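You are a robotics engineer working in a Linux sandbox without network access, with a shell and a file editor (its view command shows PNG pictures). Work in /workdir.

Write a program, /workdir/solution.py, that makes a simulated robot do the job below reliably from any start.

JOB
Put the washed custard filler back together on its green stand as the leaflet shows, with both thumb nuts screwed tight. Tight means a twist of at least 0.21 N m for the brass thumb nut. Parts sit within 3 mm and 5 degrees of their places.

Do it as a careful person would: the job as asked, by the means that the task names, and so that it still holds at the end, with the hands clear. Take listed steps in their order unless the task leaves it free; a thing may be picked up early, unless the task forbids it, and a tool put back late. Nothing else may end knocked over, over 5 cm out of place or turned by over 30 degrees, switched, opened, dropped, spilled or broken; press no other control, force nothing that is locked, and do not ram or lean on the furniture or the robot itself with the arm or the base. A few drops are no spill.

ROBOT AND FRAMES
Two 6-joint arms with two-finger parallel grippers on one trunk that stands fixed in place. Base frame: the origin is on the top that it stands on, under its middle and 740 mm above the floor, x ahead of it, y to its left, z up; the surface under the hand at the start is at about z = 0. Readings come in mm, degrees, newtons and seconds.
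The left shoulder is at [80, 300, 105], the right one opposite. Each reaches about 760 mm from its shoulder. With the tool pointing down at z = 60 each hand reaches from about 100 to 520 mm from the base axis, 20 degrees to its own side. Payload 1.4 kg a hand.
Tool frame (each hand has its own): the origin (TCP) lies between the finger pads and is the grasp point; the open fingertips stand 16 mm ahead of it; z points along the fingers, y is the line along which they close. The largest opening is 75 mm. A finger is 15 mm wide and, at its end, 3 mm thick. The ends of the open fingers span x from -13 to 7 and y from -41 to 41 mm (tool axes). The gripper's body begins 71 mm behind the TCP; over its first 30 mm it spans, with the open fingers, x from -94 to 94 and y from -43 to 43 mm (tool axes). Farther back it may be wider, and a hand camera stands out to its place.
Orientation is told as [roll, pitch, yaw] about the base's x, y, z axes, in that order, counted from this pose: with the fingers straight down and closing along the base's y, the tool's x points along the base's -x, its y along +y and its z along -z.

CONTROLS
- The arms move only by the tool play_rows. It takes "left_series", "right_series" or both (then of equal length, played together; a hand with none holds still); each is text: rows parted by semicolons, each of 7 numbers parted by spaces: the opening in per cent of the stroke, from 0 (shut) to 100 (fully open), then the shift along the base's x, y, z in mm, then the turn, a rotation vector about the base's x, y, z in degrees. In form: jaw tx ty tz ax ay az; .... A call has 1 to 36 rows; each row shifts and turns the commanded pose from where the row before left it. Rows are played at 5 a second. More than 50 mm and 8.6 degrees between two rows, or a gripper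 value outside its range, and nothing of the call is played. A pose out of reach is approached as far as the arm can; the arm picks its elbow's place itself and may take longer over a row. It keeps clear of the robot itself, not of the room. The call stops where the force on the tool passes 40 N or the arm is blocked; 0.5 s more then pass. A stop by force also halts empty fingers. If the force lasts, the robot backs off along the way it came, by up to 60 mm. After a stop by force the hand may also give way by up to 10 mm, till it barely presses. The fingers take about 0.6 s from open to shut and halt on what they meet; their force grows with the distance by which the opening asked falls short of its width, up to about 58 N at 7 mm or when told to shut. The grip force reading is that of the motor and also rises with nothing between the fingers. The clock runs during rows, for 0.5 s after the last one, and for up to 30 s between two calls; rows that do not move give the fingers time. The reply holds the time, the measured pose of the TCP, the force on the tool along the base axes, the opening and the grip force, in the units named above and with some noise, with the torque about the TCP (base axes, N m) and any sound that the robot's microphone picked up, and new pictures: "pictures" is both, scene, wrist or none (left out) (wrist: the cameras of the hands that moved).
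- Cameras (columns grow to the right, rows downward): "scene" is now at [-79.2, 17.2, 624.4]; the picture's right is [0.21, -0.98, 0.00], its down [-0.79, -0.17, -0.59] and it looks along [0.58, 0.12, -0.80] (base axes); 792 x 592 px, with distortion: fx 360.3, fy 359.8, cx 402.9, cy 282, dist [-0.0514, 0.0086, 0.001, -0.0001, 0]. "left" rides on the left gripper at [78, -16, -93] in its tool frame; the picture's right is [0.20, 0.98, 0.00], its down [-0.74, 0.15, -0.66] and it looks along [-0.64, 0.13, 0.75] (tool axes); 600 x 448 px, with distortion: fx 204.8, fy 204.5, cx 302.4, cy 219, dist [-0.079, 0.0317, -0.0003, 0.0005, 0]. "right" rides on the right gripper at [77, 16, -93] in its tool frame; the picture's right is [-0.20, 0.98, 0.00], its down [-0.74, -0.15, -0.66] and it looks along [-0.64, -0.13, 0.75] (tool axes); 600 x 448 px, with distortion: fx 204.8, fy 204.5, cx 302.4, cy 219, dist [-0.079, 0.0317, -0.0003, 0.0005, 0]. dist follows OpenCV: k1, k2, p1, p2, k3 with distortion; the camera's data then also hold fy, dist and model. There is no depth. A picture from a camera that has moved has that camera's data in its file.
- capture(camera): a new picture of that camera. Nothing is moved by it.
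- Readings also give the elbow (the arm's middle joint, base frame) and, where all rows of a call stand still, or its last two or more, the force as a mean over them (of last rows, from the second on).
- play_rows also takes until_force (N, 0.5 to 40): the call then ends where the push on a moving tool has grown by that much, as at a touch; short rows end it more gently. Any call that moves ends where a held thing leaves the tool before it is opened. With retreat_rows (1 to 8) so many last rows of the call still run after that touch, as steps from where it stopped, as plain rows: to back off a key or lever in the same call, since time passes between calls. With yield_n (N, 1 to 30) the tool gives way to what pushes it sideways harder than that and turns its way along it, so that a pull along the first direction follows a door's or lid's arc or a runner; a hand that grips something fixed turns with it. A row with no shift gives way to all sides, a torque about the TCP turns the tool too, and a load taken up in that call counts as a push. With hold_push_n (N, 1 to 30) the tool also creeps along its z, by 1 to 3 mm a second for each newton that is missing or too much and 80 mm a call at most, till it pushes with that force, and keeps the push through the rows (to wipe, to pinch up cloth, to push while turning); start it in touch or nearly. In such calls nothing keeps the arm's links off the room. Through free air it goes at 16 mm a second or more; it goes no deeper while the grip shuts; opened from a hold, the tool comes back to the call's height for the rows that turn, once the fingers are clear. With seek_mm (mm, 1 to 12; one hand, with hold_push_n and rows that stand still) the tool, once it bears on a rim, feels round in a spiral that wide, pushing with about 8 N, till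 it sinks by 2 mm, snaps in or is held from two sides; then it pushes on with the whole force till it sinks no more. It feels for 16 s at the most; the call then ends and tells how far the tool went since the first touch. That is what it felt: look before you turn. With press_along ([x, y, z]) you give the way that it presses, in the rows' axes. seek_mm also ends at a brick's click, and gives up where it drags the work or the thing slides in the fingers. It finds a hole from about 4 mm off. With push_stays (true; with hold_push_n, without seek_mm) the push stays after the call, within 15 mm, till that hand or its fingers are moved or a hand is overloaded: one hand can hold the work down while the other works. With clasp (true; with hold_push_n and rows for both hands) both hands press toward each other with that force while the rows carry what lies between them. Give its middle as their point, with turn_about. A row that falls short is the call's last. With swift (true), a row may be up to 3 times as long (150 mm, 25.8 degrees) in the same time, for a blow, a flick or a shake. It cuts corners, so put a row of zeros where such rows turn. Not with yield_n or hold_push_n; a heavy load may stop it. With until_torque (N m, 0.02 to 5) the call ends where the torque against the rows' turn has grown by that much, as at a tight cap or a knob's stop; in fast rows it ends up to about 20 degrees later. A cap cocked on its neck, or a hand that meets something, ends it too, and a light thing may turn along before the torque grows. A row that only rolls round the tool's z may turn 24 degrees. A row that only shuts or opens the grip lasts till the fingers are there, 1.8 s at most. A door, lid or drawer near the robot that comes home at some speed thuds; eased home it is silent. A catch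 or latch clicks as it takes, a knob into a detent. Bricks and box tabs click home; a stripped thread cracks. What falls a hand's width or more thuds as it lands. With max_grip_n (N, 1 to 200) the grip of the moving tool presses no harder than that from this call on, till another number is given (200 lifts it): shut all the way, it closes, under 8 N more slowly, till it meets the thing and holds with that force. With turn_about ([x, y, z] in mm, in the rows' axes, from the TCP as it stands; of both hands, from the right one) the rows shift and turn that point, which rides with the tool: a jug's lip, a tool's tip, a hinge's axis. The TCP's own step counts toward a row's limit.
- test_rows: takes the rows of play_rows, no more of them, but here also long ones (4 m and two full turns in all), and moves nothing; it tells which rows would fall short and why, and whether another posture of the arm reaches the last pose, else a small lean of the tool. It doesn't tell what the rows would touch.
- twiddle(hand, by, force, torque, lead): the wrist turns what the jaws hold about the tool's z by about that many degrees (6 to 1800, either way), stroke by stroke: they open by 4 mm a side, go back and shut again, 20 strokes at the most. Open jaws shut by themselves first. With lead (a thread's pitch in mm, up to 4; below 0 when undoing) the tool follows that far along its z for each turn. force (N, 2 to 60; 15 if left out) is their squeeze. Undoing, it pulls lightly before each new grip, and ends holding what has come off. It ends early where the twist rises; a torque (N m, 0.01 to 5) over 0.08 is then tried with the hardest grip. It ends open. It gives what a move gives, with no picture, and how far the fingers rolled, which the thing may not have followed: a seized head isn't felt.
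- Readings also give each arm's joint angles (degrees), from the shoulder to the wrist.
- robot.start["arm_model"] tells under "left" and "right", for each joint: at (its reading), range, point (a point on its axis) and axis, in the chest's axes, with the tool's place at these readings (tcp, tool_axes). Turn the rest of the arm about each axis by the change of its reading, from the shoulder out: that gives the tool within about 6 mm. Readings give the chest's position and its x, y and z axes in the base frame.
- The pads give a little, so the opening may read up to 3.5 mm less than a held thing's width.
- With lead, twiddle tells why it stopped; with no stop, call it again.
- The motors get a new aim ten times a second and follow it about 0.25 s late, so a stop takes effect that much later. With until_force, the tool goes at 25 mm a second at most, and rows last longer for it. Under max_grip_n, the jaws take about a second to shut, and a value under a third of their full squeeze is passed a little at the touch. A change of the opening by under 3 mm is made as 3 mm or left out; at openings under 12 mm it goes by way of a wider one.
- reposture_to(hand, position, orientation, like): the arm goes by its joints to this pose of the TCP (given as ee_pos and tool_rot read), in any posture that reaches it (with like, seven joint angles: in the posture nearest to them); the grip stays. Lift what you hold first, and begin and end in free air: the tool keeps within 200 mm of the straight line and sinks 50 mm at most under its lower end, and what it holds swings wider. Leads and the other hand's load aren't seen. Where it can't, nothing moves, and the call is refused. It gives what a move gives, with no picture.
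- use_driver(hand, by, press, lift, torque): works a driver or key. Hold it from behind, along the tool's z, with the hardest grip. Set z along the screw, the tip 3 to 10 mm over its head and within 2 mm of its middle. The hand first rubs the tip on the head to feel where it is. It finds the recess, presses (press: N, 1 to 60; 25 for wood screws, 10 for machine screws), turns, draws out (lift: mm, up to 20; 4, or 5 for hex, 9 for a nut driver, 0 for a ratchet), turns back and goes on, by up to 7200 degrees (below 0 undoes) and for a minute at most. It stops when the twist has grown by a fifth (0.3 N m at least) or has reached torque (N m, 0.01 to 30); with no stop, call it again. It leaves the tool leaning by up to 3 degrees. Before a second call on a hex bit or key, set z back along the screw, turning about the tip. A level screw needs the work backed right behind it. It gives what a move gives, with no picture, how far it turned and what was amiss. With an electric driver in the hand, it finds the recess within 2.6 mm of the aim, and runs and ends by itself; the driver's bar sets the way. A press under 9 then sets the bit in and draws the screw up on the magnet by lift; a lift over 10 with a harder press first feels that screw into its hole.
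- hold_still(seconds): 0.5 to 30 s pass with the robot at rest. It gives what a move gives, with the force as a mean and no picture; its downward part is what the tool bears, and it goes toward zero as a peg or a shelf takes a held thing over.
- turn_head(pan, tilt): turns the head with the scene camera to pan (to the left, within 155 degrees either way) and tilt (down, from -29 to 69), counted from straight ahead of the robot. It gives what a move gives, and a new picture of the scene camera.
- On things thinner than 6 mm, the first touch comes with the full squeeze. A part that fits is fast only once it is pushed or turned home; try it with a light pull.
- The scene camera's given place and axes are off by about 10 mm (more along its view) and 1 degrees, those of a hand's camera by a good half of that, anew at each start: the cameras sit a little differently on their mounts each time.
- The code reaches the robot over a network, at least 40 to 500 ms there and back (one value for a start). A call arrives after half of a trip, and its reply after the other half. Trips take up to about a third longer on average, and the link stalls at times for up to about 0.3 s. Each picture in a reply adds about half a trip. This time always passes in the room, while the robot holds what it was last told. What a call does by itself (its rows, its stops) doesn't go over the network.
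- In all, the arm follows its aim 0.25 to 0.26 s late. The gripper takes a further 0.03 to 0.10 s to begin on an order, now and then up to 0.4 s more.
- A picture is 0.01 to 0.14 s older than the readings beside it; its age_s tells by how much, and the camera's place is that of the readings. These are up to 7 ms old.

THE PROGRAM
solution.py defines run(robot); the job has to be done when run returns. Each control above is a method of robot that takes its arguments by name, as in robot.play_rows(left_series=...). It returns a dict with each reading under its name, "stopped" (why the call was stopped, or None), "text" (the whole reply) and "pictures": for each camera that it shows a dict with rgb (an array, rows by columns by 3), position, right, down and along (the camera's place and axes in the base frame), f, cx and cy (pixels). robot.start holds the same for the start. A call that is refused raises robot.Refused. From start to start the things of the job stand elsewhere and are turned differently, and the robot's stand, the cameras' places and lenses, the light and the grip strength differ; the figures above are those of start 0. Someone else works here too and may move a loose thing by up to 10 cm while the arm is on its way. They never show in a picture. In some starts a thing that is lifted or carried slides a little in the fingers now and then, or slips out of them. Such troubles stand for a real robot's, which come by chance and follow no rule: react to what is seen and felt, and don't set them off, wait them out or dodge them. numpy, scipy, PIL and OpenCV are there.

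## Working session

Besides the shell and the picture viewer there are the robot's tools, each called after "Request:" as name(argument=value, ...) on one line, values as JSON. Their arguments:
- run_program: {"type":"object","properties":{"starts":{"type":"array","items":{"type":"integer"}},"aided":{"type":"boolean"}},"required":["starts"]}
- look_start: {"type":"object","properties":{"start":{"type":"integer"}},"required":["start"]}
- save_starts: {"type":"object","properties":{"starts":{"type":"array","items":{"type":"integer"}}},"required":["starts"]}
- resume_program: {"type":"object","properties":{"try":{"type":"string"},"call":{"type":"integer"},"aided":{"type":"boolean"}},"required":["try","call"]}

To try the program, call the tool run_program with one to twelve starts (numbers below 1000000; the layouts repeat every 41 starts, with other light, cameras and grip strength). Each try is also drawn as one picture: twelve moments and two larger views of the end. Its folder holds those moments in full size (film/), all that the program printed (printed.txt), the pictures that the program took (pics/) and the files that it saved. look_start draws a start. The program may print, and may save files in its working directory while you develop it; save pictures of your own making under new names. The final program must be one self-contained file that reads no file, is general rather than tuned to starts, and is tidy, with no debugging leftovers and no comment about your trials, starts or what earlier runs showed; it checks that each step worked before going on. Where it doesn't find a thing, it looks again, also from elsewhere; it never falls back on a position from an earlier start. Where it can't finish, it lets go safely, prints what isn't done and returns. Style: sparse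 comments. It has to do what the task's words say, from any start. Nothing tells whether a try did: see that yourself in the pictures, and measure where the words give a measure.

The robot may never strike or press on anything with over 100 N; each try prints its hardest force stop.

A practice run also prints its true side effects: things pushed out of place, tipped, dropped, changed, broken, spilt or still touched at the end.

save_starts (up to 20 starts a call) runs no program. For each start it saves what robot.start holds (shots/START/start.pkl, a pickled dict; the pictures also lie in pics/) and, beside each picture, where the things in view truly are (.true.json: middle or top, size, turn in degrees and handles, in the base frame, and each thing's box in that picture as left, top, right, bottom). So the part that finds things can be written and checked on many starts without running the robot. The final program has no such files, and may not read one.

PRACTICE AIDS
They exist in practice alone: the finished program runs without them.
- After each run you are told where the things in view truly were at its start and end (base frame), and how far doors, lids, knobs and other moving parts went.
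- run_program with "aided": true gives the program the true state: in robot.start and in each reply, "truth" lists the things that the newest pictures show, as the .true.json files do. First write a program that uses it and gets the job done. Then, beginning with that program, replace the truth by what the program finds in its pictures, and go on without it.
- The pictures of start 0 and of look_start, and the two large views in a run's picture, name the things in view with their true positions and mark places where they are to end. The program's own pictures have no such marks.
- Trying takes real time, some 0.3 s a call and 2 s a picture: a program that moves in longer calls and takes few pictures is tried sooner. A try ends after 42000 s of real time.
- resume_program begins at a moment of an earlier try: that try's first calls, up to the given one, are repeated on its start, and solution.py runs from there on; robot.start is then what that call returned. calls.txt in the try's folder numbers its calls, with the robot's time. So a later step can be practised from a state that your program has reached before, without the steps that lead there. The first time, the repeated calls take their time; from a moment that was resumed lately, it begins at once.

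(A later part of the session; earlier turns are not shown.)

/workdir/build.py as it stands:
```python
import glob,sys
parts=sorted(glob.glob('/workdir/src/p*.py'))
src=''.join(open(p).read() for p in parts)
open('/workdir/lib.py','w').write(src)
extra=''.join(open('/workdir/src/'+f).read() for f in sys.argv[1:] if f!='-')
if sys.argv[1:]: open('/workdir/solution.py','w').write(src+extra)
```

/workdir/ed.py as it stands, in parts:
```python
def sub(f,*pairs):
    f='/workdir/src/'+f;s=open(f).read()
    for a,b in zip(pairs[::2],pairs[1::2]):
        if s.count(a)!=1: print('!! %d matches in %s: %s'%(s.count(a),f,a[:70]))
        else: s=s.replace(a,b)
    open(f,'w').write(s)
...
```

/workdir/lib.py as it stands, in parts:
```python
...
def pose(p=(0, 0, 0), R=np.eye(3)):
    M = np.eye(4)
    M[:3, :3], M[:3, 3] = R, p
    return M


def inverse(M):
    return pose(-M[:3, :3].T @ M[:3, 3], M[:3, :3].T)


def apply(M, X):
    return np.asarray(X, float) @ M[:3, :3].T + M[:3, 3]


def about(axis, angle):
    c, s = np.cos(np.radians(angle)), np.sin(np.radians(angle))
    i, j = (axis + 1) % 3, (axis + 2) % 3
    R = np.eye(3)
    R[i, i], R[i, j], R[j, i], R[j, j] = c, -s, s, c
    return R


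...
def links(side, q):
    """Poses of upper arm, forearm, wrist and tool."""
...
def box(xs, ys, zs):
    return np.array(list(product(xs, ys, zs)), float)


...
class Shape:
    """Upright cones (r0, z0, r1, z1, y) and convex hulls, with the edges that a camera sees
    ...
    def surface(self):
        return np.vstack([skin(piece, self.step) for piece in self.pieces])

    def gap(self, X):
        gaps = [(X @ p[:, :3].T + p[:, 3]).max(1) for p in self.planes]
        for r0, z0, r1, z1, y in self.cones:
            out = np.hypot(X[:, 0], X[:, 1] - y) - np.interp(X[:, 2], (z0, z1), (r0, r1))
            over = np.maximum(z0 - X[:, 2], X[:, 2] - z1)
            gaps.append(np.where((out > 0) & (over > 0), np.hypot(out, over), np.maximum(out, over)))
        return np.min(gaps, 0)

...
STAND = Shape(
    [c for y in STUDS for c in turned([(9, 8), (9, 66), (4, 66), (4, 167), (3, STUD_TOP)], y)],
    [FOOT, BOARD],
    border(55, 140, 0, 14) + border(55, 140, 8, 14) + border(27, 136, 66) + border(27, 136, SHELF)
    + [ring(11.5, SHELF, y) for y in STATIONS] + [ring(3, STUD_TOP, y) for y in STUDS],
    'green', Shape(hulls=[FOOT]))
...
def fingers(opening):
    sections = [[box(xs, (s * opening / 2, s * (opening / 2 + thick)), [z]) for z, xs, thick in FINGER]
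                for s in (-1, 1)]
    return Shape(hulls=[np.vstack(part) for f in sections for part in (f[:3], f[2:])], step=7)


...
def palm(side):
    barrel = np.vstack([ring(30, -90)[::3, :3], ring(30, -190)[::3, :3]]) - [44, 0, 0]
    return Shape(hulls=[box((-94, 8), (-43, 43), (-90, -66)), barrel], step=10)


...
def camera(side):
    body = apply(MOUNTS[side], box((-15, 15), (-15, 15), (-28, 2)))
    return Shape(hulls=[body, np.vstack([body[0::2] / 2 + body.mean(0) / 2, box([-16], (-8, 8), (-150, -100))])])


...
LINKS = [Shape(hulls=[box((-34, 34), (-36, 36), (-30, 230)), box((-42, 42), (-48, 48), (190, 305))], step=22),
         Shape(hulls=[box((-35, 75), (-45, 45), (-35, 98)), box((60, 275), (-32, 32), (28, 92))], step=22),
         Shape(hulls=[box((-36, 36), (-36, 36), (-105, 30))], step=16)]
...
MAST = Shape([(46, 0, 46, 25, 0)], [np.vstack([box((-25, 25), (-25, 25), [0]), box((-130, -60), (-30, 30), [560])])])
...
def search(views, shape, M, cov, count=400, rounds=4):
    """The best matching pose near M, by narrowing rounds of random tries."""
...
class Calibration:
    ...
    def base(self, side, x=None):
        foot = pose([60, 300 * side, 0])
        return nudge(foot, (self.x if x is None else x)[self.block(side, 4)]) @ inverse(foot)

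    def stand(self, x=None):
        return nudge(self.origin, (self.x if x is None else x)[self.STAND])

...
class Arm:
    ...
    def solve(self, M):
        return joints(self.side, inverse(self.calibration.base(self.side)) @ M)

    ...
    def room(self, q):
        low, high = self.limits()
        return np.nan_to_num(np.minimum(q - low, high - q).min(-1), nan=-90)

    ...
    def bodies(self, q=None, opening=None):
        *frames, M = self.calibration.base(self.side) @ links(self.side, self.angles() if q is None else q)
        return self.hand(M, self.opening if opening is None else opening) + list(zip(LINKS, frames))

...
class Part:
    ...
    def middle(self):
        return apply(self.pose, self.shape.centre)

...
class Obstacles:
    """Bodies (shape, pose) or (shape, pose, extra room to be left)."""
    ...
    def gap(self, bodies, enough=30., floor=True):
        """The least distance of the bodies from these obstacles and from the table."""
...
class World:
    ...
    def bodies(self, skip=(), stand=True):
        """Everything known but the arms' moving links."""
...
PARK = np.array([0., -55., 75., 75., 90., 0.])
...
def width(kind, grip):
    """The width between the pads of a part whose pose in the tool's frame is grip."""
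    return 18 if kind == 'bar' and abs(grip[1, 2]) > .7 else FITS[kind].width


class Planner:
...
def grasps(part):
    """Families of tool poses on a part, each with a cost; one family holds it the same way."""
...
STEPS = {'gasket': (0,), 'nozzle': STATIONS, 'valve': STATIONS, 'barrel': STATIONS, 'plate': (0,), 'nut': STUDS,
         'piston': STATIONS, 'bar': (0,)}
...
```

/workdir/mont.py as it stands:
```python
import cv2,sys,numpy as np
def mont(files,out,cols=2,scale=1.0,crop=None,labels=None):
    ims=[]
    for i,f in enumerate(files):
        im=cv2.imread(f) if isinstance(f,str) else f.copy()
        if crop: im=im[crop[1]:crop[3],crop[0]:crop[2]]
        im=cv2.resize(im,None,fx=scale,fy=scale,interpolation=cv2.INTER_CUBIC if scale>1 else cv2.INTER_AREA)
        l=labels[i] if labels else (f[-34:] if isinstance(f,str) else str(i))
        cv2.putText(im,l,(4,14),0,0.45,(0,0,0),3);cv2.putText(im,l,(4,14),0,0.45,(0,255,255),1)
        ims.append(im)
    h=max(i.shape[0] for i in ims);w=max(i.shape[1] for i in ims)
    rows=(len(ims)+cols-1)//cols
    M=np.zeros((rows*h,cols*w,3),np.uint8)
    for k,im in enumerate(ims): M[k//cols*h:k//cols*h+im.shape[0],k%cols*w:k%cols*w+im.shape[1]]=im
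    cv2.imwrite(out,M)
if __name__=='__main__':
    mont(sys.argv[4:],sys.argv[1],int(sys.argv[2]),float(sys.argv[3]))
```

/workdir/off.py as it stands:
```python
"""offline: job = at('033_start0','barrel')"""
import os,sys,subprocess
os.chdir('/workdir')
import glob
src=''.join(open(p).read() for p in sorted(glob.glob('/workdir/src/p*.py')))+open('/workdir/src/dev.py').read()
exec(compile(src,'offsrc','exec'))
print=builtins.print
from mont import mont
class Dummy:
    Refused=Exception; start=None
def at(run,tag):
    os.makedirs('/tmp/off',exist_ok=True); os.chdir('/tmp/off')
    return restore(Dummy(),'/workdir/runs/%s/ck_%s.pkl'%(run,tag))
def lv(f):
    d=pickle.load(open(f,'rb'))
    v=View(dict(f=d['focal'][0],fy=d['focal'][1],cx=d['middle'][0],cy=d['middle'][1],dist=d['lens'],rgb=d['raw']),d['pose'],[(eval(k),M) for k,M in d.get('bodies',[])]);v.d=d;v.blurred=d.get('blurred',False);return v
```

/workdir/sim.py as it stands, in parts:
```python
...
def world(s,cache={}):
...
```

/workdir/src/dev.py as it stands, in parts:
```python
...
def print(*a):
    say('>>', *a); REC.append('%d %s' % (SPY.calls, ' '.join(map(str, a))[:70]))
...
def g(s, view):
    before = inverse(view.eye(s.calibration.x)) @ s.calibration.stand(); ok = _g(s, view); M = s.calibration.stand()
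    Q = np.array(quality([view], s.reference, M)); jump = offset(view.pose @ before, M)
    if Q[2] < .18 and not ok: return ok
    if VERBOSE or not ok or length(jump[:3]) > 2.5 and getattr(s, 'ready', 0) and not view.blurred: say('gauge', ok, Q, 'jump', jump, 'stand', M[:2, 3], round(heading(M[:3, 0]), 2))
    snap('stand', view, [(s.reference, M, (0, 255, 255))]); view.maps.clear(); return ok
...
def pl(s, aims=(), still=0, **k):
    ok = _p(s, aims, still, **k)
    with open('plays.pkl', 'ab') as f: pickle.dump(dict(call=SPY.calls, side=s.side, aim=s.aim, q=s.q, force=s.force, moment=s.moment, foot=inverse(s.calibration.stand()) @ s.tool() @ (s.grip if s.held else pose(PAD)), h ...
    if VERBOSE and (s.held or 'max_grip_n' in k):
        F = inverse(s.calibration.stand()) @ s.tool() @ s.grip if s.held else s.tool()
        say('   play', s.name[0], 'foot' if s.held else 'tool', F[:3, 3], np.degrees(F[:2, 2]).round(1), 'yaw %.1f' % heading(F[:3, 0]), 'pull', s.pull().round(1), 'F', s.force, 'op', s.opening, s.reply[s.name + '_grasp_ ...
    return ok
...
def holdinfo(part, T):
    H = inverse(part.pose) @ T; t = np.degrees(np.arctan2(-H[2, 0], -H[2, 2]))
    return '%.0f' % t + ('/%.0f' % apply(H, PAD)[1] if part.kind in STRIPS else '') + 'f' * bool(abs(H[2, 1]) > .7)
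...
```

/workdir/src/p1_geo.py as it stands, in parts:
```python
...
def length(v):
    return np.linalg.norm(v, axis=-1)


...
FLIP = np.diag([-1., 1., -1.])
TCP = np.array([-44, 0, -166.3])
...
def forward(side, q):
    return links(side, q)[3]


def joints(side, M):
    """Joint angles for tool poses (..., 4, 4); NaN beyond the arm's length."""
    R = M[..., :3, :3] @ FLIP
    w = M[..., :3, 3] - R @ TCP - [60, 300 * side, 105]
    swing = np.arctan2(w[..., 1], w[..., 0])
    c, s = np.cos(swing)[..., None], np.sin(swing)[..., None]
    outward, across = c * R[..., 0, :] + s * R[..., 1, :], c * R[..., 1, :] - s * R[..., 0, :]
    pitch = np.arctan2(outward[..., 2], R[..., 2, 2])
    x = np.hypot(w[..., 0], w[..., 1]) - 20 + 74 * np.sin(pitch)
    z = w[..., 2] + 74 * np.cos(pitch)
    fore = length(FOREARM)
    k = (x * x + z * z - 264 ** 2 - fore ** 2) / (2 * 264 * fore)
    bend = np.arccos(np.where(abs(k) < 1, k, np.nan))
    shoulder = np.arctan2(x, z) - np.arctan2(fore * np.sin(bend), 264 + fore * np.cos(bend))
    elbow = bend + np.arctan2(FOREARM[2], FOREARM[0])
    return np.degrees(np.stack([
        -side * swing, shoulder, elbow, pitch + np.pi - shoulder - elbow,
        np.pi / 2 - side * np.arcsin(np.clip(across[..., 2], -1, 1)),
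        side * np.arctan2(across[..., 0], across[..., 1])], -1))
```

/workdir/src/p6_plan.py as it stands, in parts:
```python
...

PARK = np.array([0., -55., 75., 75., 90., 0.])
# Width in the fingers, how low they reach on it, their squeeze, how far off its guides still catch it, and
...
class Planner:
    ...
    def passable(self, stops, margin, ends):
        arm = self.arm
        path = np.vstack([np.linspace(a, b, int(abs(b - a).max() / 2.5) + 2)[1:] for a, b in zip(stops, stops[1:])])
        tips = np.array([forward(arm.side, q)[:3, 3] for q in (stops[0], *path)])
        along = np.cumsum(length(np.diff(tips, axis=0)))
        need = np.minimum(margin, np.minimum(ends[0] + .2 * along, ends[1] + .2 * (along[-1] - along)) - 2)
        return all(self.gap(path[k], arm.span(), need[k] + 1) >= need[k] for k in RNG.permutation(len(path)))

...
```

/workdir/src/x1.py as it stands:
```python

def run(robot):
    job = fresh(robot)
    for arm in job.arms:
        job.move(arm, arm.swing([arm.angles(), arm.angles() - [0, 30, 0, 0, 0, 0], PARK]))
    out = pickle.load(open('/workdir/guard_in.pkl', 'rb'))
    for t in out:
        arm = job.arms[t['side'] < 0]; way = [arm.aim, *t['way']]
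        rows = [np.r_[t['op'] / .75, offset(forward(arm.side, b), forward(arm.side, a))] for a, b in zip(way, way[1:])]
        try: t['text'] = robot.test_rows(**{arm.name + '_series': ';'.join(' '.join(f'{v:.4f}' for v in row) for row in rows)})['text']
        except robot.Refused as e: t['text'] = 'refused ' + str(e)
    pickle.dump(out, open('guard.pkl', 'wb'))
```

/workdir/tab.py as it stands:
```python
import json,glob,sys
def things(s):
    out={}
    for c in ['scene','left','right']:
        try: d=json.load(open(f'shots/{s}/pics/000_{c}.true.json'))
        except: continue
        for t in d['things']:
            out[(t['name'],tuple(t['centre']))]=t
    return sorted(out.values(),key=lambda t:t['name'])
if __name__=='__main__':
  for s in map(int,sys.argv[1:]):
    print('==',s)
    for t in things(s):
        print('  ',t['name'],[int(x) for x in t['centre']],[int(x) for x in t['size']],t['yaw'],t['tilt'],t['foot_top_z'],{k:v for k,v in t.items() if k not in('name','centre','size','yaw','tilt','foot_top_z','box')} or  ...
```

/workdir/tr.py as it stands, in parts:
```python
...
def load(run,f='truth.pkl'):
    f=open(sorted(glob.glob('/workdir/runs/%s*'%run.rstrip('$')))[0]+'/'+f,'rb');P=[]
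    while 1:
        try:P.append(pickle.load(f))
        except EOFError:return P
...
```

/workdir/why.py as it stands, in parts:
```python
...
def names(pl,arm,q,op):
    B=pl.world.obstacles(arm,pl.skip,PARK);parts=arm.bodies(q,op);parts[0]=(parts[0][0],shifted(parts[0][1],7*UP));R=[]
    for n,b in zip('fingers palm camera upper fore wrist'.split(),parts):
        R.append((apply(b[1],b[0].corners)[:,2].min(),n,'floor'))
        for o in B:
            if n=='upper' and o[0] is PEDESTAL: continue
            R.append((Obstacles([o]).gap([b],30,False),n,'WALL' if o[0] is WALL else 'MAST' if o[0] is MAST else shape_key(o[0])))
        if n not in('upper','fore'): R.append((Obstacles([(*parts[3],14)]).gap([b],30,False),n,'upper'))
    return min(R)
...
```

```bash
cd /workdir && cat > /tmp/e1.py <<'EOF'
from ed import *
sub('p6_plan.py', "PARK = np.array([0., -55., 75., 75., 90., 0.])", "PARK = np.array([0., -42., 90., 42., 90., 0.])",
'''        tips = np.array([forward(arm.side, q)[:3, 3] for q in (stops[0], *path)])
        along = np.cumsum(length(np.diff(tips, axis=0)))
''', '''        tools = np.array([forward(arm.side, q) for q in (stops[0], *path)])
        if length(wrist_point(arm.side, tools)[:, :2]).min() < 25:
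            return False
        along = np.cumsum(length(np.diff(tools[:, :3, 3], axis=0)))
''')
sub('p1_geo.py', '''def joints(side, M):''', '''def wrist_point(side, M):
    """Where the last two joint axes meet, from the top of the arm's base."""
    return M[..., :3, 3] - M[..., :3, :3] @ FLIP @ TCP - [60, 300 * side, 105]


def joints(side, M):''', '''    R = M[..., :3, :3] @ FLIP
    w = M[..., :3, 3] - R @ TCP - [60, 300 * side, 105]
''', '''    R, w = M[..., :3, :3] @ FLIP, wrist_point(side, M)
''')
EOF
./py /tmp/e1.py; python build.py dev.py x1.py; python t3.py 0
```

```text
0 gas:L65(24/66) pla:R50(28/0) bar:R56(38/0) 4s
```

Request:
run_program(starts=[0], aided=true)

```text
start 0: the program ran to its end; ended at 149 s after 522 calls; force stops 0; side effects: none; picture: runs/052_start0/film.png
truly, at the start (base frame, mm): custard filler stand middle [315.0, 50.0, 84.0], turned -90.0 degrees; white nozzle middle [408.0, 368.0, 26.0], turned 17.0 degrees; white nozzle middle [209.0, 99.0, 26.0], turned -172.0 degrees; white nozzle middle [131.0, 104.0, 26.0], turned -152.0 degrees; blue gasket middle [255.0, -260.0, 18.0], turned -90.0 degrees; red valve middle [245.0, 420.0, 42.0], turned -90.0 degrees; red valve middle [245.0, 350.0, 42.0], turned -90.0 degrees; red valve middle [245.0, 280.0, 42.0], turned -90.0 degrees; amber barrel middle [355.0, 473.0, 31.0], turned 30.0 degrees; amber barrel middle [208.0, 32.0, 31.0], turned 175.0 degrees; amber barrel middle [167.0, 487.0, 31.0], turned -76.0 degrees; clamp plate middle [345.0, -260.0, 19.0], turned -90.0 degrees; wooden push bar middle [460.0, -266.0, 21.0], turned 52.0 degrees; black piston middle [490.0, -60.0, 44.0], turned -4.0 degrees; black piston middle [452.0, 250.0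, 44.0], turned -57.0 degrees; black piston middle [461.0, 91.0, 44.0], turned 20.0 degrees
truly, at the end (base frame, mm): custard filler stand middle [315.0, 50.0, 84.0], turned -90.0 degrees; white nozzle middle [408.0, 368.0, 26.0], turned 17.0 degrees; white nozzle middle [209.0, 99.0, 26.0], turned -172.0 degrees; white nozzle middle [131.0, 104.0, 26.0], turned -152.0 degrees; blue gasket middle [255.0, -260.0, 18.0], turned -90.0 degrees; red valve middle [245.0, 420.0, 42.0], turned -90.0 degrees; red valve middle [245.0, 350.0, 42.0], turned -90.0 degrees; red valve middle [245.0, 280.0, 42.0], turned -90.0 degrees; amber barrel middle [355.0, 473.0, 31.0], turned 30.0 degrees; amber barrel middle [208.0, 32.0, 31.0], turned 175.0 degrees; amber barrel middle [167.0, 487.0, 31.0], turned -76.0 degrees; clamp plate middle [345.0, -260.0, 19.0], turned -90.0 degrees; wooden push bar middle [460.0, -266.0, 21.0], turned 52.0 degrees; black piston middle [490.0, -60.0, 44.0], turned -4.0 degrees; black piston middle [452.0, 250.0, 44.0], turned -57.0 degrees; black piston middle [461.0, 91.0, 44.0], turned 20.0 degrees
```

```bash
cd /workdir && cat > /tmp/ga.py <<'EOF'
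from sim import *
from why import names
import re,collections
job=world(0);w=job.world;w.parts=[];w.fixtures={};w.has_stand=False;w.bound=900;job.calibration.x[:60]=0
G=pickle.load(open('/workdir/runs/052_start0/guard.pkl','rb'));S=collections.defaultdict(list);D=[]
for t in G:
    arm=job.arms[t['side']<0];pl=Planner(w,arm,[],PARK);pl.skip=[]
    m=re.search(r'\(row (\d+): ([^;]*); short by ([\d.]+) mm and ([\d.]+)',t['text'])
    k=int(m[1])-1 if m else len(t['way'])-1
    q=t['way'][k];g=names(pl,arm,q,t['op']);why=m[2][-14:] if m else 'free'
    S[t['side'],why,g[1],g[2],'early' if k<9 else ''].append((g[0],float(m[3]) if m else 0))
    D.append(dict(side=t['side'],q=q,k=k,why=why,short=float(m[3]) if m else 0,op=t['op'],az=t['az'],z=t['z'],way=t['way']))
for k,v in sorted(S.items()): v=np.array(v);print(k,len(v),np.percentile(v[:,0],[0,10,50,90,100]).round(),np.percentile(v[:,1],[0,50,100]))
pickle.dump(D,open('/workdir/guard_d.pkl','wb'))
EOF
./py /tmp/ga.py
```

```text
(-1, ' the other arm', 'camera', 'PEDESTAL', '') 1 [-18. -18. -18. -18. -18.] [4. 4. 4.]
(-1, ' the other arm', 'fingers', 'LINKS[0]', '') 8 [-25. -24. -17.  -5.  -3.] [3.  3.5 4. ]
(-1, ' the other arm', 'palm', 'LINKS[0]', '') 4 [-20. -18. -10.  -6.  -5.] [3. 4. 5.]
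(-1, "e robot's body", 'camera', 'MAST', '') 4 [-9. -9. -8.  1.  4.] [6.  7.5 8. ]
(-1, "e robot's body", 'camera', 'floor', 'early') 1 [6. 6. 6. 6. 6.] [19. 19. 19.]
(-1, "e robot's body", 'fingers', 'LINKS[0]', '') 12 [-19. -16.  -9.   1.   7.] [3. 4. 5.]
(-1, "e robot's body", 'fingers', 'PEDESTAL', '') 8 [-16. -13.  -9.  -4.  -1.] [3. 4. 5.]
(-1, "e robot's body", 'fingers', 'floor', '') 1 [12. 12. 12. 12. 12.] [5. 5. 5.]
(-1, "e robot's body", 'fingers', 'floor', 'early') 1 [11. 11. 11. 11. 11.] [18. 18. 18.]
(-1, "e robot's body", 'fore', 'MAST', '') 1 [5. 5. 5. 5. 5.] [4. 4. 4.]
(-1, "e robot's body", 'palm', 'LINKS[0]', '') 10 [-22. -18. -14.  -5.   3.] [3. 4. 5.]
(-1, 'free', 'fingers', 'LINKS[0]', '') 17 [-28. -23. -20. -17. -15.] [0. 0. 0.]
(-1, 'free', 'fingers', 'PEDESTAL', '') 1 [-22. -22. -22. -22. -22.] [0. 0. 0.]
(-1, 'free', 'palm', 'LINKS[0]', '') 11 [-24. -24. -22. -20. -18.] [0. 0. 0.]
(1, "e robot's body", 'camera', 'LINKS[0]', 'early') 1 [30. 30. 30. 30. 30.] [98. 98. 98.]
(1, "e robot's body", 'camera', 'PEDESTAL', '') 43 [-22. -20. -18. -13.  -7.] [3. 4. 6.]
(1, "e robot's body", 'camera', 'PEDESTAL', 'early') 1 [12. 12. 12. 12. 12.] [23. 23. 23.]
(1, "e robot's body", 'camera', 'upper', '') 87 [-23. -21. -17.  -7.  13.] [3. 4. 6.]
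(1, "e robot's body", 'fingers', 'MAST', 'early') 2 [ 7.  7. 10. 13. 13.] [ 91. 104. 117.]
(1, "e robot's body", 'fingers', 'PEDESTAL', '') 79 [-26. -17.  -2.  12.  13.] [3. 4. 6.]
(1, "e robot's body", 'fingers', 'floor', 'early') 1 [11. 11. 11. 11. 11.] [7. 7. 7.]
(1, "e robot's body", 'fingers', 'upper', '') 72 [-21. -14.  -8.   1.  10.] [3. 4. 6.]
(1, 'free', 'camera', 'PEDESTAL', '') 31 [-23. -22. -21. -20. -20.] [0. 0. 0.]
(1, 'free', 'camera', 'upper', '') 97 [-23. -22. -21. -20. -16.] [0. 0. 0.]
(1, 'free', 'fingers', 'PEDESTAL', '') 25 [-22. -20. -17. -14. -13.] [0. 0. 0.]
(1, 'free', 'fingers', 'upper', '') 1 [-20. -20. -20. -20. -20.] [0. 0. 0.]
```

```bash
cd /workdir && cat > /tmp/gb.py <<'EOF'
from off import *
from scipy.optimize import least_squares
D=[d for d in pickle.load(open('/workdir/guard_d.pkl','rb')) if d['k']>=9]
for d in D:
    F=links(d['side'],d['q']);M=F[3];own=d['side']>0;U=F[0] if own else links(1,PARK)[0]
    P=np.vstack([apply(M,fingers(int(d['op'])).surface()),apply(M,palm(1).surface())]);P=P[(length(P[:,:2]-[60,300])<150)]
    d['P']=P-[60,300,0];d['L']=d['P']@about(2,-d['q'][0] if own else 0);d['U']=apply(inverse(U),P)
    d['mast']=Obstacles([(MAST,pose())]).gap([(camera(d['side']),M),(palm(1),M),(LINKS[1],F[1]),(LINKS[2],F[2])],50,False)
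D=[d for d in D if d['mast']>25 and len(d['P'])]
def boxd(P,lo,hi): return length(P-P.clip(lo,hi)).min()
def dists(d,p,planes):
    return np.array([(d['P']@planes[:,:3].T+planes[:,3]).max(1).min(),boxd(d['L'],[-p[5],-p[6],p[7]],[p[8],p[6],p[9]]),boxd(d['U'],[-p[10],-p[11],0],[p[10],p[11],230])])
def pl(p): 
    a=np.linspace(0,2*np.pi,24,endpoint=False)
    return ConvexHull(np.vstack([box((-p[0],p[0]),(-p[1],p[1]),(0,p[2])),np.c_[p[3]*np.cos(a),p[3]*np.sin(a),p[4]+0*a]])).equations
p0=np.array([36,100,10,36,60,35,40,55,50,135,30,34,20,30.])
def res(p,full=False):
    planes=pl(p);r=[]
    for d in D:
        g=dists(d,p,planes);m=np.array([p[12]]*3) if d['side']>0 else np.array([p[12],p[13],p[13]]);e=(g-m).min()
        r.append((e+d['short'] if d['why']!='free' else min(e+3,0),(g-m).argmin()))
    r=np.array(r)
    return r if full else np.r_[r[:,0],(p-p0)/8]
s=least_squares(res,p0,loss='soft_l1',diff_step=.02,max_nfev=30);print(s.x);r=res(s.x,1)
for side in (1,-1):
  for k in range(3):
    e=[x[0] for x,d in zip(r,D) if x[1]==k and d['side']==side and (d['why']!='free' or x[0]<0)]
    if e: print(side,k,len(e),np.percentile(e,[0,10,50,90,100]))
EOF
./py /tmp/gb.py
```

```text
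[  24.54   90.71   61.59   33.37  -33.54   35.     85.05   54.35  270.48  141.29  -10.   -120.81    3.48    3.57]
1 0 3 [-0.77 -0.6   0.08  0.26  0.3 ]
1 1 424 [-0.48 -0.48 -0.48  1.52  2.52]
-1 1 68 [-0.57 -0.57 -0.57  1.43  1.43]
-1 2 3 [0.29 0.57 1.69 5.54 6.5 ]
```

```bash
cd /workdir && sed -i 's/^def boxd.*/def boxd(P,lo,hi): o=np.maximum(np.array(lo)-P,P-np.array(hi)); return (length(o.clip(0))+o.max(1).clip(None,0)).min()/; s/diff_step=.02,max_nfev=30/diff_step=.02,max_nfev=30,bounds=(p0-25,p0+25)/' /tmp/gb.py && cat >> /tmp/gb.py <<'EOF'
for x,d in sorted(zip(r,D),key=lambda a:-abs(a[0][0]))[:14]: print(x,d['side'],d['why'],round(d['az']),d['z'],d['op'],d['q'].round())
EOF
./py /tmp/gb.py
```

```text
[ 60.32 110.17  35.    36.    35.    35.    20.62  80.    72.13 112.21   7.91  36.25   5.26  28.27]
1 0 200 [-19.6  -15.08   1.68  33.53  61.96]
1 1 127 [-12.71  -7.86  -0.79  28.23  76.3 ]
-1 0 28 [-12.24 -10.26  -1.03   5.54  14.62]
-1 1 7 [-3.66 -2.53 -0.06 10.91 19.95]
-1 2 20 [-7.37 -5.49 -0.3  11.44 15.78]
[76.3  1. ] 1 e robot's body 88 45 36 [-87. -20. 136.  55.  89.  -7.]
[64.67  1.  ] 1 e robot's body -2 45 44 [  4. -17. 135.  60.  90. -11.]
[63.86  1.  ] 1 e robot's body 5 45 56 [ -3. -20. 136.  57.  88. -14.]
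[61.96  0.  ] 1 e robot's body 16 70 56 [-16. -29. 136.  61.  90.   1.]
[60.68  1.  ] 1 e robot's body -8 45 56 [  9. -14. 134.  63.  90.  -4.]
[59.8  1. ] 1 e robot's body -3 45 36 [  6. -18. 136.  59.  89. -14.]
[59.07  0.  ] 1 e robot's body -17 45 36 [ 17. -17. 135.  61.  90.   0.]
[58.61  1.  ] 1 e robot's body 17 20 36 [-11.  -9. 136.  58.  91. -15.]
[57.24  0.  ] 1 e robot's body 19 45 56 [-19. -22. 137.  57.  90.   2.]
[56.19  0.  ] 1 e robot's body -21 45 56 [ 23. -20. 136.  56.  89.  -9.]
[55.42  1.  ] 1 e robot's body -9 45 56 [ 12. -12. 133.  65.  91.  -7.]
[51.21  0.  ] 1 e robot's body 18 45 56 [-17. -13. 134.  64.  90.  -2.]
[48.88  1.  ] 1 e robot's body -6 45 36 [  5. -16. 135.  65.  90.   3.]
[48.63  0.  ] 1 e robot's body -17 12 56 [ 21.  -6. 136.  57.  91.  -9.]
```

```bash
cd /workdir && cat > /tmp/gb.py <<'EOF'
from off import *
from scipy.optimize import least_squares
D=[d for d in pickle.load(open('/workdir/guard_d.pkl','rb')) if d['k']>=9]
for d in D:
    F=links(d['side'],d['q']);M=F[3];own=d['side']>0;U=F[0] if own else links(1,PARK)[0]
    S=[fingers(int(d['op'])).surface(),palm(1).surface(),camera(d['side']).surface()];P=apply(M,np.vstack(S));w=np.repeat([0,1,2],list(map(len,S)));k=length(P[:,:2]-[60,300])<150;P=P[k];d['w']=w[k]
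    d['P']=P-[60,300,0];d['L']=d['P']@about(2,-d['q'][0] if own else 0);d['U']=apply(inverse(U),P)
    d['mast']=Obstacles([(MAST,pose())]).gap([(camera(d['side']),M),(palm(1),M),(LINKS[1],F[1]),(LINKS[2],F[2])],50,False)
D=[d for d in D if d['mast']>25 and len(d['P'])]
def boxd(P,lo,hi): o=np.maximum(np.array(lo)-P,P-np.array(hi)); return (length(o.clip(0))+o.max(1).clip(None,0))
def dists(d,p,planes):
    return np.array([(d['P']@planes[:,:3].T+planes[:,3]).max(1),boxd(d['L'],[-p[5],-p[6],p[7]],[p[8],p[6],p[9]]),boxd(d['U'],[-p[10],-p[11],0],[p[10],p[11],230])])
def pl(p): 
    a=np.linspace(0,2*np.pi,24,endpoint=False)
    return ConvexHull(np.vstack([box((-p[0],p[0]),(-p[1],p[1]),(-30,p[2])),np.c_[p[3]*np.cos(a),p[3]*np.sin(a),p[4]+0*a]])).equations
p0=np.array([36,100,10,36,60,35,40,55,50,135,30,34,15,15,0.,15])
def res(p,full=False):
    planes=pl(p);r=[]
    for d in D:
        g=dists(d,p,planes)-p[12:15][d['w']]
        if d['side']<0: g[1:]-=p[15]
        e=g.min();i,j=np.unravel_index(g.argmin(),g.shape)
        r.append((e+d['short'] if d['why']!='free' else min(e+3,0),i,d['w'][j]))
    r=np.array(r)
    return r if full else np.r_[r[:,0],(p-p0)/4]
s=least_squares(lambda x:res(x-200),p0+200,loss='soft_l1',diff_step=.002,max_nfev=30,bounds=(p0+170,p0+230));print(s.x-200);r=res(s.x-200,1)
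for side,k,w in product((1,-1),range(3),range(3)):
    e=[x[0] for x,d in zip(r,D) if x[1]==k and x[2]==w and d['side']==side and (d['why']!='free' or x[0]<0)]
    if e: print(side,'base link1 upper'.split()[k],'fingers palm cam'.split()[w],len(e),np.percentile(e,[0,10,50,90,100]))
for x,d in sorted(zip(r,D),key=lambda a:-abs(a[0][0]))[:14]: print(x,d['side'],d['why'],round(d['az']),d['z'],d['op'],d['q'].round())
EOF
./py /tmp/gb.py
```

```text
[ 27.62  97.31  39.98  20.17  39.93  35.    30.46  77.9   50.93 133.63  26.08  27.54  15.6   23.25   4.64   6.41]
1 base fingers 123 [-18.32 -10.65  -0.92   8.95  15.75]
1 base palm 3 [-0.88  0.81  7.56 10.68 11.46]
1 link1 fingers 49 [-14.5   -9.    -1.3    4.47   9.84]
1 link1 palm 47 [-14.93  -8.85   0.58   9.05  11.11]
1 link1 cam 55 [-6.8  -2.58 -0.17  4.89  9.38]
1 upper cam 121 [-2.79 -1.83 -0.2   6.62  9.22]
-1 base fingers 24 [-9.5  -1.12  4.69  9.82 11.54]
-1 base palm 2 [-3.04 -2.7  -1.35 -0.    0.33]
-1 link1 fingers 7 [-0.62  0.28  5.99 14.61 20.03]
-1 link1 palm 15 [-11.31  -8.1   -3.15   8.54  11.61]
-1 upper fingers 1 [-0.85 -0.85 -0.85 -0.85 -0.85]
-1 upper palm 5 [-3.11 -2.89 -1.55  2.38  2.68]
[20.03  1.    0.  ] -1  the other arm -58 100 36 [ 92.  25.  89.  24. 123.  31.]
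[-18.32   0.     0.  ] 1 free -78 20 44 [ 64.   8. 134.  69.  85.   8.]
[-17.96   0.     0.  ] 1 free -71 20 44 [ 62.  15. 131.  72.  86.   5.]
[-16.95   0.     0.  ] 1 free 100 20 56 [-112.   14.  132.   71.   85.    6.]
[-16.48   0.     0.  ] 1 e robot's body -65 20 36 [ 63.   3. 135.  67.  89.   2.]
[-16.42   0.     0.  ] 1 free 108 20 36 [-132.   19.  131.   72.   81.   10.]
[15.75  0.    0.  ] 1 e robot's body -92 45 36 [ 65.  12. 125.  75.  73.  25.]
[-14.99   0.     0.  ] 1 e robot's body 91 20 44 [-75.  12. 130.  70.  98. -12.]
[-14.93   1.     1.  ] 1 e robot's body -19 45 56 [ 20. -45. 147.  65.  98.  35.]
[-14.74   0.     0.  ] 1 free -81 20 44 [ 58.   5. 134.  66.  80.  22.]
[-14.5   1.    0. ] 1 free -69 100 56 [ 68. -49. 135.  81.  95.  21.]
[-12.85   1.     1.  ] 1 e robot's body -72 45 44 [ 65. -39. 146.  68.  93.  28.]
[12.75  0.    0.  ] 1 e robot's body -92 12 44 [ 71. -10. 141.  55.  82.  54.]
[-12.03   0.     0.  ] 1 free 97 12 36 [-107.   -5.  139.   60.   87.   13.]
```

```bash
cd /workdir && cat > /tmp/gen.py <<'EOF'
from sim import *
out=[]
a=np.linspace(0,2*np.pi,24,endpoint=False)
BASE=Shape([(36,0,36,70,0)],[box((-36,36),(-100,100),(0,10))]);L1=Shape(hulls=[box((-35,51),(-32,32),(70,134))]);U=Shape(hulls=[box((-26,26),(-28,28),(0,230))])
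for s,kind,xy in ((2,'nozzle',(151,276)),(11,'nozzle',(150,271)),(24,'nozzle',(149,311)),(27,'nozzle',(77,434)),(10,'nut',(45,170)),(36,'nut',(75,174)),(13,'barrel',(157,259)),(36,'barrel',(151,297))):
    job=world(s);w=job.world;job.calibration.x[:60]=0;p=min(w.parts,key=lambda p:length(p.middle()[:2]-xy))
    later=list(STEPS)[list(STEPS).index(kind)+1:]+['rack']
    for arm in job.arms:
        L=[];things_=Obstacles([(MAST,pose()),(BASE,pose([60,300,0])),(STAND,job.calibration.stand())]+[(o.shape,o.pose) for o in w.parts if o.kind in later])
        for cost,tools in grasps(p):
            for T in tools:
                q=arm.solve(T)
                if arm.room(q)>2:
                    op=width(kind,inverse(T)@p.pose)+14;b=arm.bodies(q,op);ql=q if arm.side>0 else PARK;own=Obstacles([(L1,pose([60,300,0],about(2,-ql[0]))),(U,links(1,ql)[0])])
                    g=min(things_.gap(b[:3]+b[4:],40,False),own.gap(b[:2],40,False),own.gap(b[2:3],40,False)+10)
                    if g>5: L.append((g,len(L),q,op,holdinfo(p,T)))
        print(s,kind,arm.name,len(L),[round(l[0]) for l in sorted(L)[::-1][:8]])
        for g,_,q,op,h in sorted(L)[::-1][:22]:
            q0=np.r_[q[0],-10,100,60,q[4:]];q1=q+([0,0,-20,0,0,0] if arm.side>0 else [-10,-10,0,0,0,0])
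            if arm.side<0: q0[0]=50
            out.append(dict(side=arm.side,op=op,way=[*np.linspace(PARK,q0,4)[1:],*np.linspace(q0,q1,5)[1:],*np.linspace(q1,q,9)[1:]],case=(s,kind,arm.name),g=g,h=h))
pickle.dump(out,open('/workdir/guard_in.pkl','wb'))
EOF
./py /tmp/gen.py
```

```text
2 nozzle left 29 [21, 21, 20, 20, 19, 18, 17, 17]
2 nozzle right 4 [17, 13, 11, 6]
11 nozzle left 12 [16, 12, 10, 10, 9, 9, 9, 9]
11 nozzle right 2 [8, 5]
24 nozzle left 26 [21, 20, 17, 15, 14, 14, 14, 13]
24 nozzle right 1 [8]
27 nozzle left 45 [10, 9, 9, 9, 9, 9, 9, 9]
27 nozzle right 0 []
10 nut left 15 [8, 7, 7, 6, 6, 6, 6, 6]
10 nut right 8 [7, 6, 6, 6, 5, 5, 5, 5]
36 nut left 23 [18, 17, 13, 12, 12, 12, 12, 11]
36 nut right 26 [16, 15, 13, 12, 12, 12, 12, 12]
13 barrel left 28 [25, 20, 18, 17, 17, 16, 16, 15]
13 barrel right 2 [9, 8]
36 barrel left 28 [21, 21, 17, 15, 15, 15, 14, 13]
36 barrel right 1 [11]
```

Request:
resume_program(try="052_start0", call=0)

```text
refused: call: 1 to 522 in that try
```

Request:
run_program(starts=[0], aided=true)

```text
start 0: the program ran to its end; ended at 62 s after 201 calls; force stops 0; side effects: none; picture: runs/053_start0/film.png
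truly, at the start (base frame, mm): custard filler stand middle [315.0, 50.0, 84.0], turned -90.0 degrees; white nozzle middle [408.0, 368.0, 26.0], turned 17.0 degrees; white nozzle middle [209.0, 99.0, 26.0], turned -172.0 degrees; white nozzle middle [131.0, 104.0, 26.0], turned -152.0 degrees; blue gasket middle [255.0, -260.0, 18.0], turned -90.0 degrees; red valve middle [245.0, 420.0, 42.0], turned -90.0 degrees; red valve middle [245.0, 350.0, 42.0], turned -90.0 degrees; red valve middle [245.0, 280.0, 42.0], turned -90.0 degrees; amber barrel middle [355.0, 473.0, 31.0], turned 30.0 degrees; amber barrel middle [208.0, 32.0, 31.0], turned 175.0 degrees; amber barrel middle [167.0, 487.0, 31.0], turned -76.0 degrees; clamp plate middle [345.0, -260.0, 19.0], turned -90.0 degrees; wooden push bar middle [460.0, -266.0, 21.0], turned 52.0 degrees; black piston middle [490.0, -60.0, 44.0], turned -4.0 degrees; black piston middle [452.0, 250.0, 44.0], turned -57.0 degrees; black piston middle [461.0, 91.0, 44.0], turned 20.0 degrees
truly, at the end (base frame, mm): custard filler stand middle [315.0, 50.0, 84.0], turned -90.0 degrees; white nozzle middle [408.0, 368.0, 26.0], turned 17.0 degrees; white nozzle middle [209.0, 99.0, 26.0], turned -172.0 degrees; white nozzle middle [131.0, 104.0, 26.0], turned -152.0 degrees; blue gasket middle [255.0, -260.0, 18.0], turned -90.0 degrees; red valve middle [245.0, 420.0, 42.0], turned -90.0 degrees; red valve middle [245.0, 350.0, 42.0], turned -90.0 degrees; red valve middle [245.0, 280.0, 42.0], turned -90.0 degrees; amber barrel middle [355.0, 473.0, 31.0], turned 30.0 degrees; amber barrel middle [208.0, 32.0, 31.0], turned 175.0 degrees; amber barrel middle [167.0, 487.0, 31.0], turned -76.0 degrees; clamp plate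 middle [345.0, -260.0, 19.0], turned -90.0 degrees; wooden push bar middle [460.0, -266.0, 21.0], turned 52.0 degrees; black piston middle [490.0, -60.0, 44.0], turned -4.0 degrees; black piston middle [452.0, 250.0, 44.0], turned -57.0 degrees; black piston middle [461.0, 91.0, 44.0], turned 20.0 degrees
```

```bash
cd /workdir && cat > /tmp/gc.py <<'EOF'
import pickle,re,glob,collections
G=pickle.load(open(sorted(glob.glob('/workdir/runs/05*/guard.pkl'))[-1],'rb'));S=collections.defaultdict(list)
for t in G:
    m=re.search(r'\(row (\d+): ([^;]*); short by ([\d.]+) mm and ([\d.]+)',t['text']);q=t['way'][-1]
    S[t['case']].append('%d/t%s/q%d:%s'%(t['g'],t['h'],q[5],'OK' if not m else 'r%s-%d'%(m[1],float(m[3]))))
for k,v in S.items(): print(k,' '.join(v))
EOF
python /tmp/gc.py
```

```text
(2, 'nozzle', 'left') 21/t-12/q22:OK 20/t-22/q18:OK 20/t-12/q14:OK 19/t-22/q12:OK 18/t-38/q-5:OK 18/t-0/q19:OK 16/t-31/q10:OK 16/t-31/q15:OK 15/t-31/q4:OK 14/t-31/q0:OK 14/t-22/q25:OK 14/t-31/q20:OK 13/t-31/q-6:OK 11/t-12/q30:r15-14 11/t-31/q-11:OK 10/t-38/q-10:OK 9/t-12/q-25:r14-5 9/t-0/q29:r15-8 8/t-38/q0:OK 8/t-12/q-33:r15-15 7/t-22/q5:OK 6/t-22/q0:r15-6
(2, 'nozzle', 'right') 16/t53/q-48:OK 12/t45/q-50:OK 11/t53/q-30:OK 5/t45/q-33:r15-8
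(11, 'nozzle', 'left') 15/t-0/q15:OK 12/t-0/q26:OK 10/t-12/q12:OK 9/t-12/q-27:r15-10 9/t-38/q-20:OK 8/t-22/q-22:OK 8/t-31/q-24:OK 8/t-22/q-29:r15-9 7/t-38/q-16:OK 5/t-31/q-18:OK 5/t10/q19:OK 5/t-12/q-36:r14-6
(11, 'nozzle', 'right') 7/t53/q-23:OK 5/t45/q-25:r15-13
(24, 'nozzle', 'left') 20/t-22/q15:OK 19/t-12/q18:OK 16/t-31/q12:OK 14/t-22/q21:OK 14/t-31/q17:OK 13/t-38/q15:OK 13/t-31/q7:OK 13/t-12/q26:r15-11 12/t-31/q2:OK 12/t-0/q14:OK 11/t-31/q-3:OK 11/t-12/q10:OK 11/t-22/q8:OK 10/t-12/q-28:r15-14 10/t-22/q-22:r15-7 10/t-31/q-8:OK 8/t-0/q24:r15-4 7/t-38/q19:OK 7/t-31/q23:r15-9 6/t-38/q-20:OK 6/t-22/q27:r14-6 6/t-31/q-13:OK
(24, 'nozzle', 'right') 8/t53/q-46:r7-10
(27, 'nozzle', 'left') 9/t-60/q-102:r14-16 9/t50/q41:r14-10 9/t-70/q-88:r14-16 9/t-70/q-86:r14-6 9/t-80/q-76:r14-6 9/t100/q94:r14-19 9/t-110/q-44:r14-18 9/t-100/q-53:r13-3 8/t-90/q-64:r14-18 8/t60/q49:r14-15 8/t-80/q-75:r14-18 8/t-60/q-95:r14-6 8/t-90/q-68:r14-7 8/t70/q68:r14-7 8/t80/q77:r14-6 8/t90/q81:r14-19 8/t80/q69:r14-19 8/t70/q59:r14-17 8/t100/q95:r14-6 8/t-100/q-60:r14-7 8/t110/q109:r14-19 8/t60/q60:r14-7
(10, 'nut', 'left') 7/t-12/q-14:r3-43 7/t-12/q-23:r3-72 6/t0/q-28:r3-59 6/t10/q-34:r3-39 5/t17/q-39:r3-17 5/t-31/q-23:r3-112 5/t24/q-46:r14-8 5/t-22/q-27:r3-106 5/t-38/q-20:r3-116 5/t38/q84:r3-111 5/t-12/q-5:r3-17 5/t-31/q-30:r3-138 5/t-12/q-33:r3-95 5/t-38/q-26:r3-143 5/t31/q-54:r14-17
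(10, 'nut', 'right') 6/t24/q47:r10-5 6/t17/q46:r10-5 6/t31/q31:r10-7 5/t24/q63:r10-4 5/t24/q-75:r11-12 5/t31/q-77:r11-11 5/t10/q45:r10-5 5/t24/q31:r10-6
(36, 'nut', 'left') 18/t-22/q-3:r8-15 16/t-31/q-2:r7-24 12/t-22/q4:OK 12/t-12/q4:OK 12/t-31/q3:r12-8 11/t-38/q3:r11-12 11/t-22/q-11:r6-35 11/t-12/q-4:r11-15 9/t-12/q-13:r6-7 8/t-38/q-2:r7-39 7/t-22/q11:OK 7/t-12/q13:OK 7/t-31/q9:OK 7/t-38/q8:OK 6/t-0/q17:OK 6/t-12/q-22:r4-30 6/t10/q20:r15-10 5/t17/q23:r14-5 5/t17/q-38:r13-8 5/t-0/q-27:r5-19 5/t24/q28:r14-16 5/t24/q-44:r14-20
(36, 'nut', 'right') 16/t31/q-1:r11-9 14/t24/q-1:r11-10 13/t17/q-1:r11-10 12/t38/q-1:r11-8 11/t31/q-16:OK 11/t38/q-15:OK 11/t10/q-1:r11-9 11/t53/q-13:OK 11/t45/q-15:OK 11/t24/q-16:r13-10 11/t24/q12:r11-15 9/t17/q-16:r12-6 9/t17/q12:r11-16 7/t31/q-31:OK 7/t31/q27:r11-17 7/t38/q-30:OK 7/t38/q27:r10-4 7/t53/q-27:OK 6/t45/q-29:OK 6/t31/q12:r11-15 6/t24/q-31:r15-15 6/t24/q27:r11-17
(13, 'barrel', 'left') 25/t-0/q21:OK 19/t-12/q16:OK 17/t-12/q25:OK 17/t-12/q33:r15-4 17/t-12/q-34:OK 15/t-22/q13:OK 15/t-22/q6:OK 15/t-0/q32:OK 15/t-0/q-32:r15-13 13/t-12/q-25:r15-5 12/t-22/q20:OK 11/t-22/q27:OK 9/t-12/q8:OK 9/t-22/q35:r15-12 9/t10/q26:OK 8/t-31/q11:OK 8/t-31/q5:OK 8/t-31/q17:OK 7/t-0/q10:r15-8 7/t-22/q0:OK 6/t-22/q-35:r15-6 6/t-31/q23:OK
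(13, 'barrel', 'right') 8/t53/q-12:OK 8/t45/q-14:r15-5
(36, 'barrel', 'left') 21/t-12/q16:OK 20/t-22/q13:OK 16/t-31/q11:OK 15/t-31/q16:OK 15/t-22/q20:OK 14/t-12/q24:OK 13/t-31/q6:OK 13/t-31/q0:OK 12/t-31/q-4:OK 10/t-0/q21:OK 10/t-38/q-13:OK 10/t-31/q-10:OK 10/t-22/q7:OK 9/t-31/q-20:OK 9/t-22/q-24:OK 8/t-38/q18:OK 8/t-0/q11:r15-16 8/t-12/q8:OK 7/t-38/q-8:OK 7/t-31/q21:OK 7/t-22/q26:r15-12 7/t-38/q5:OK
(36, 'barrel', 'right') 10/t53/q-50:OK
```

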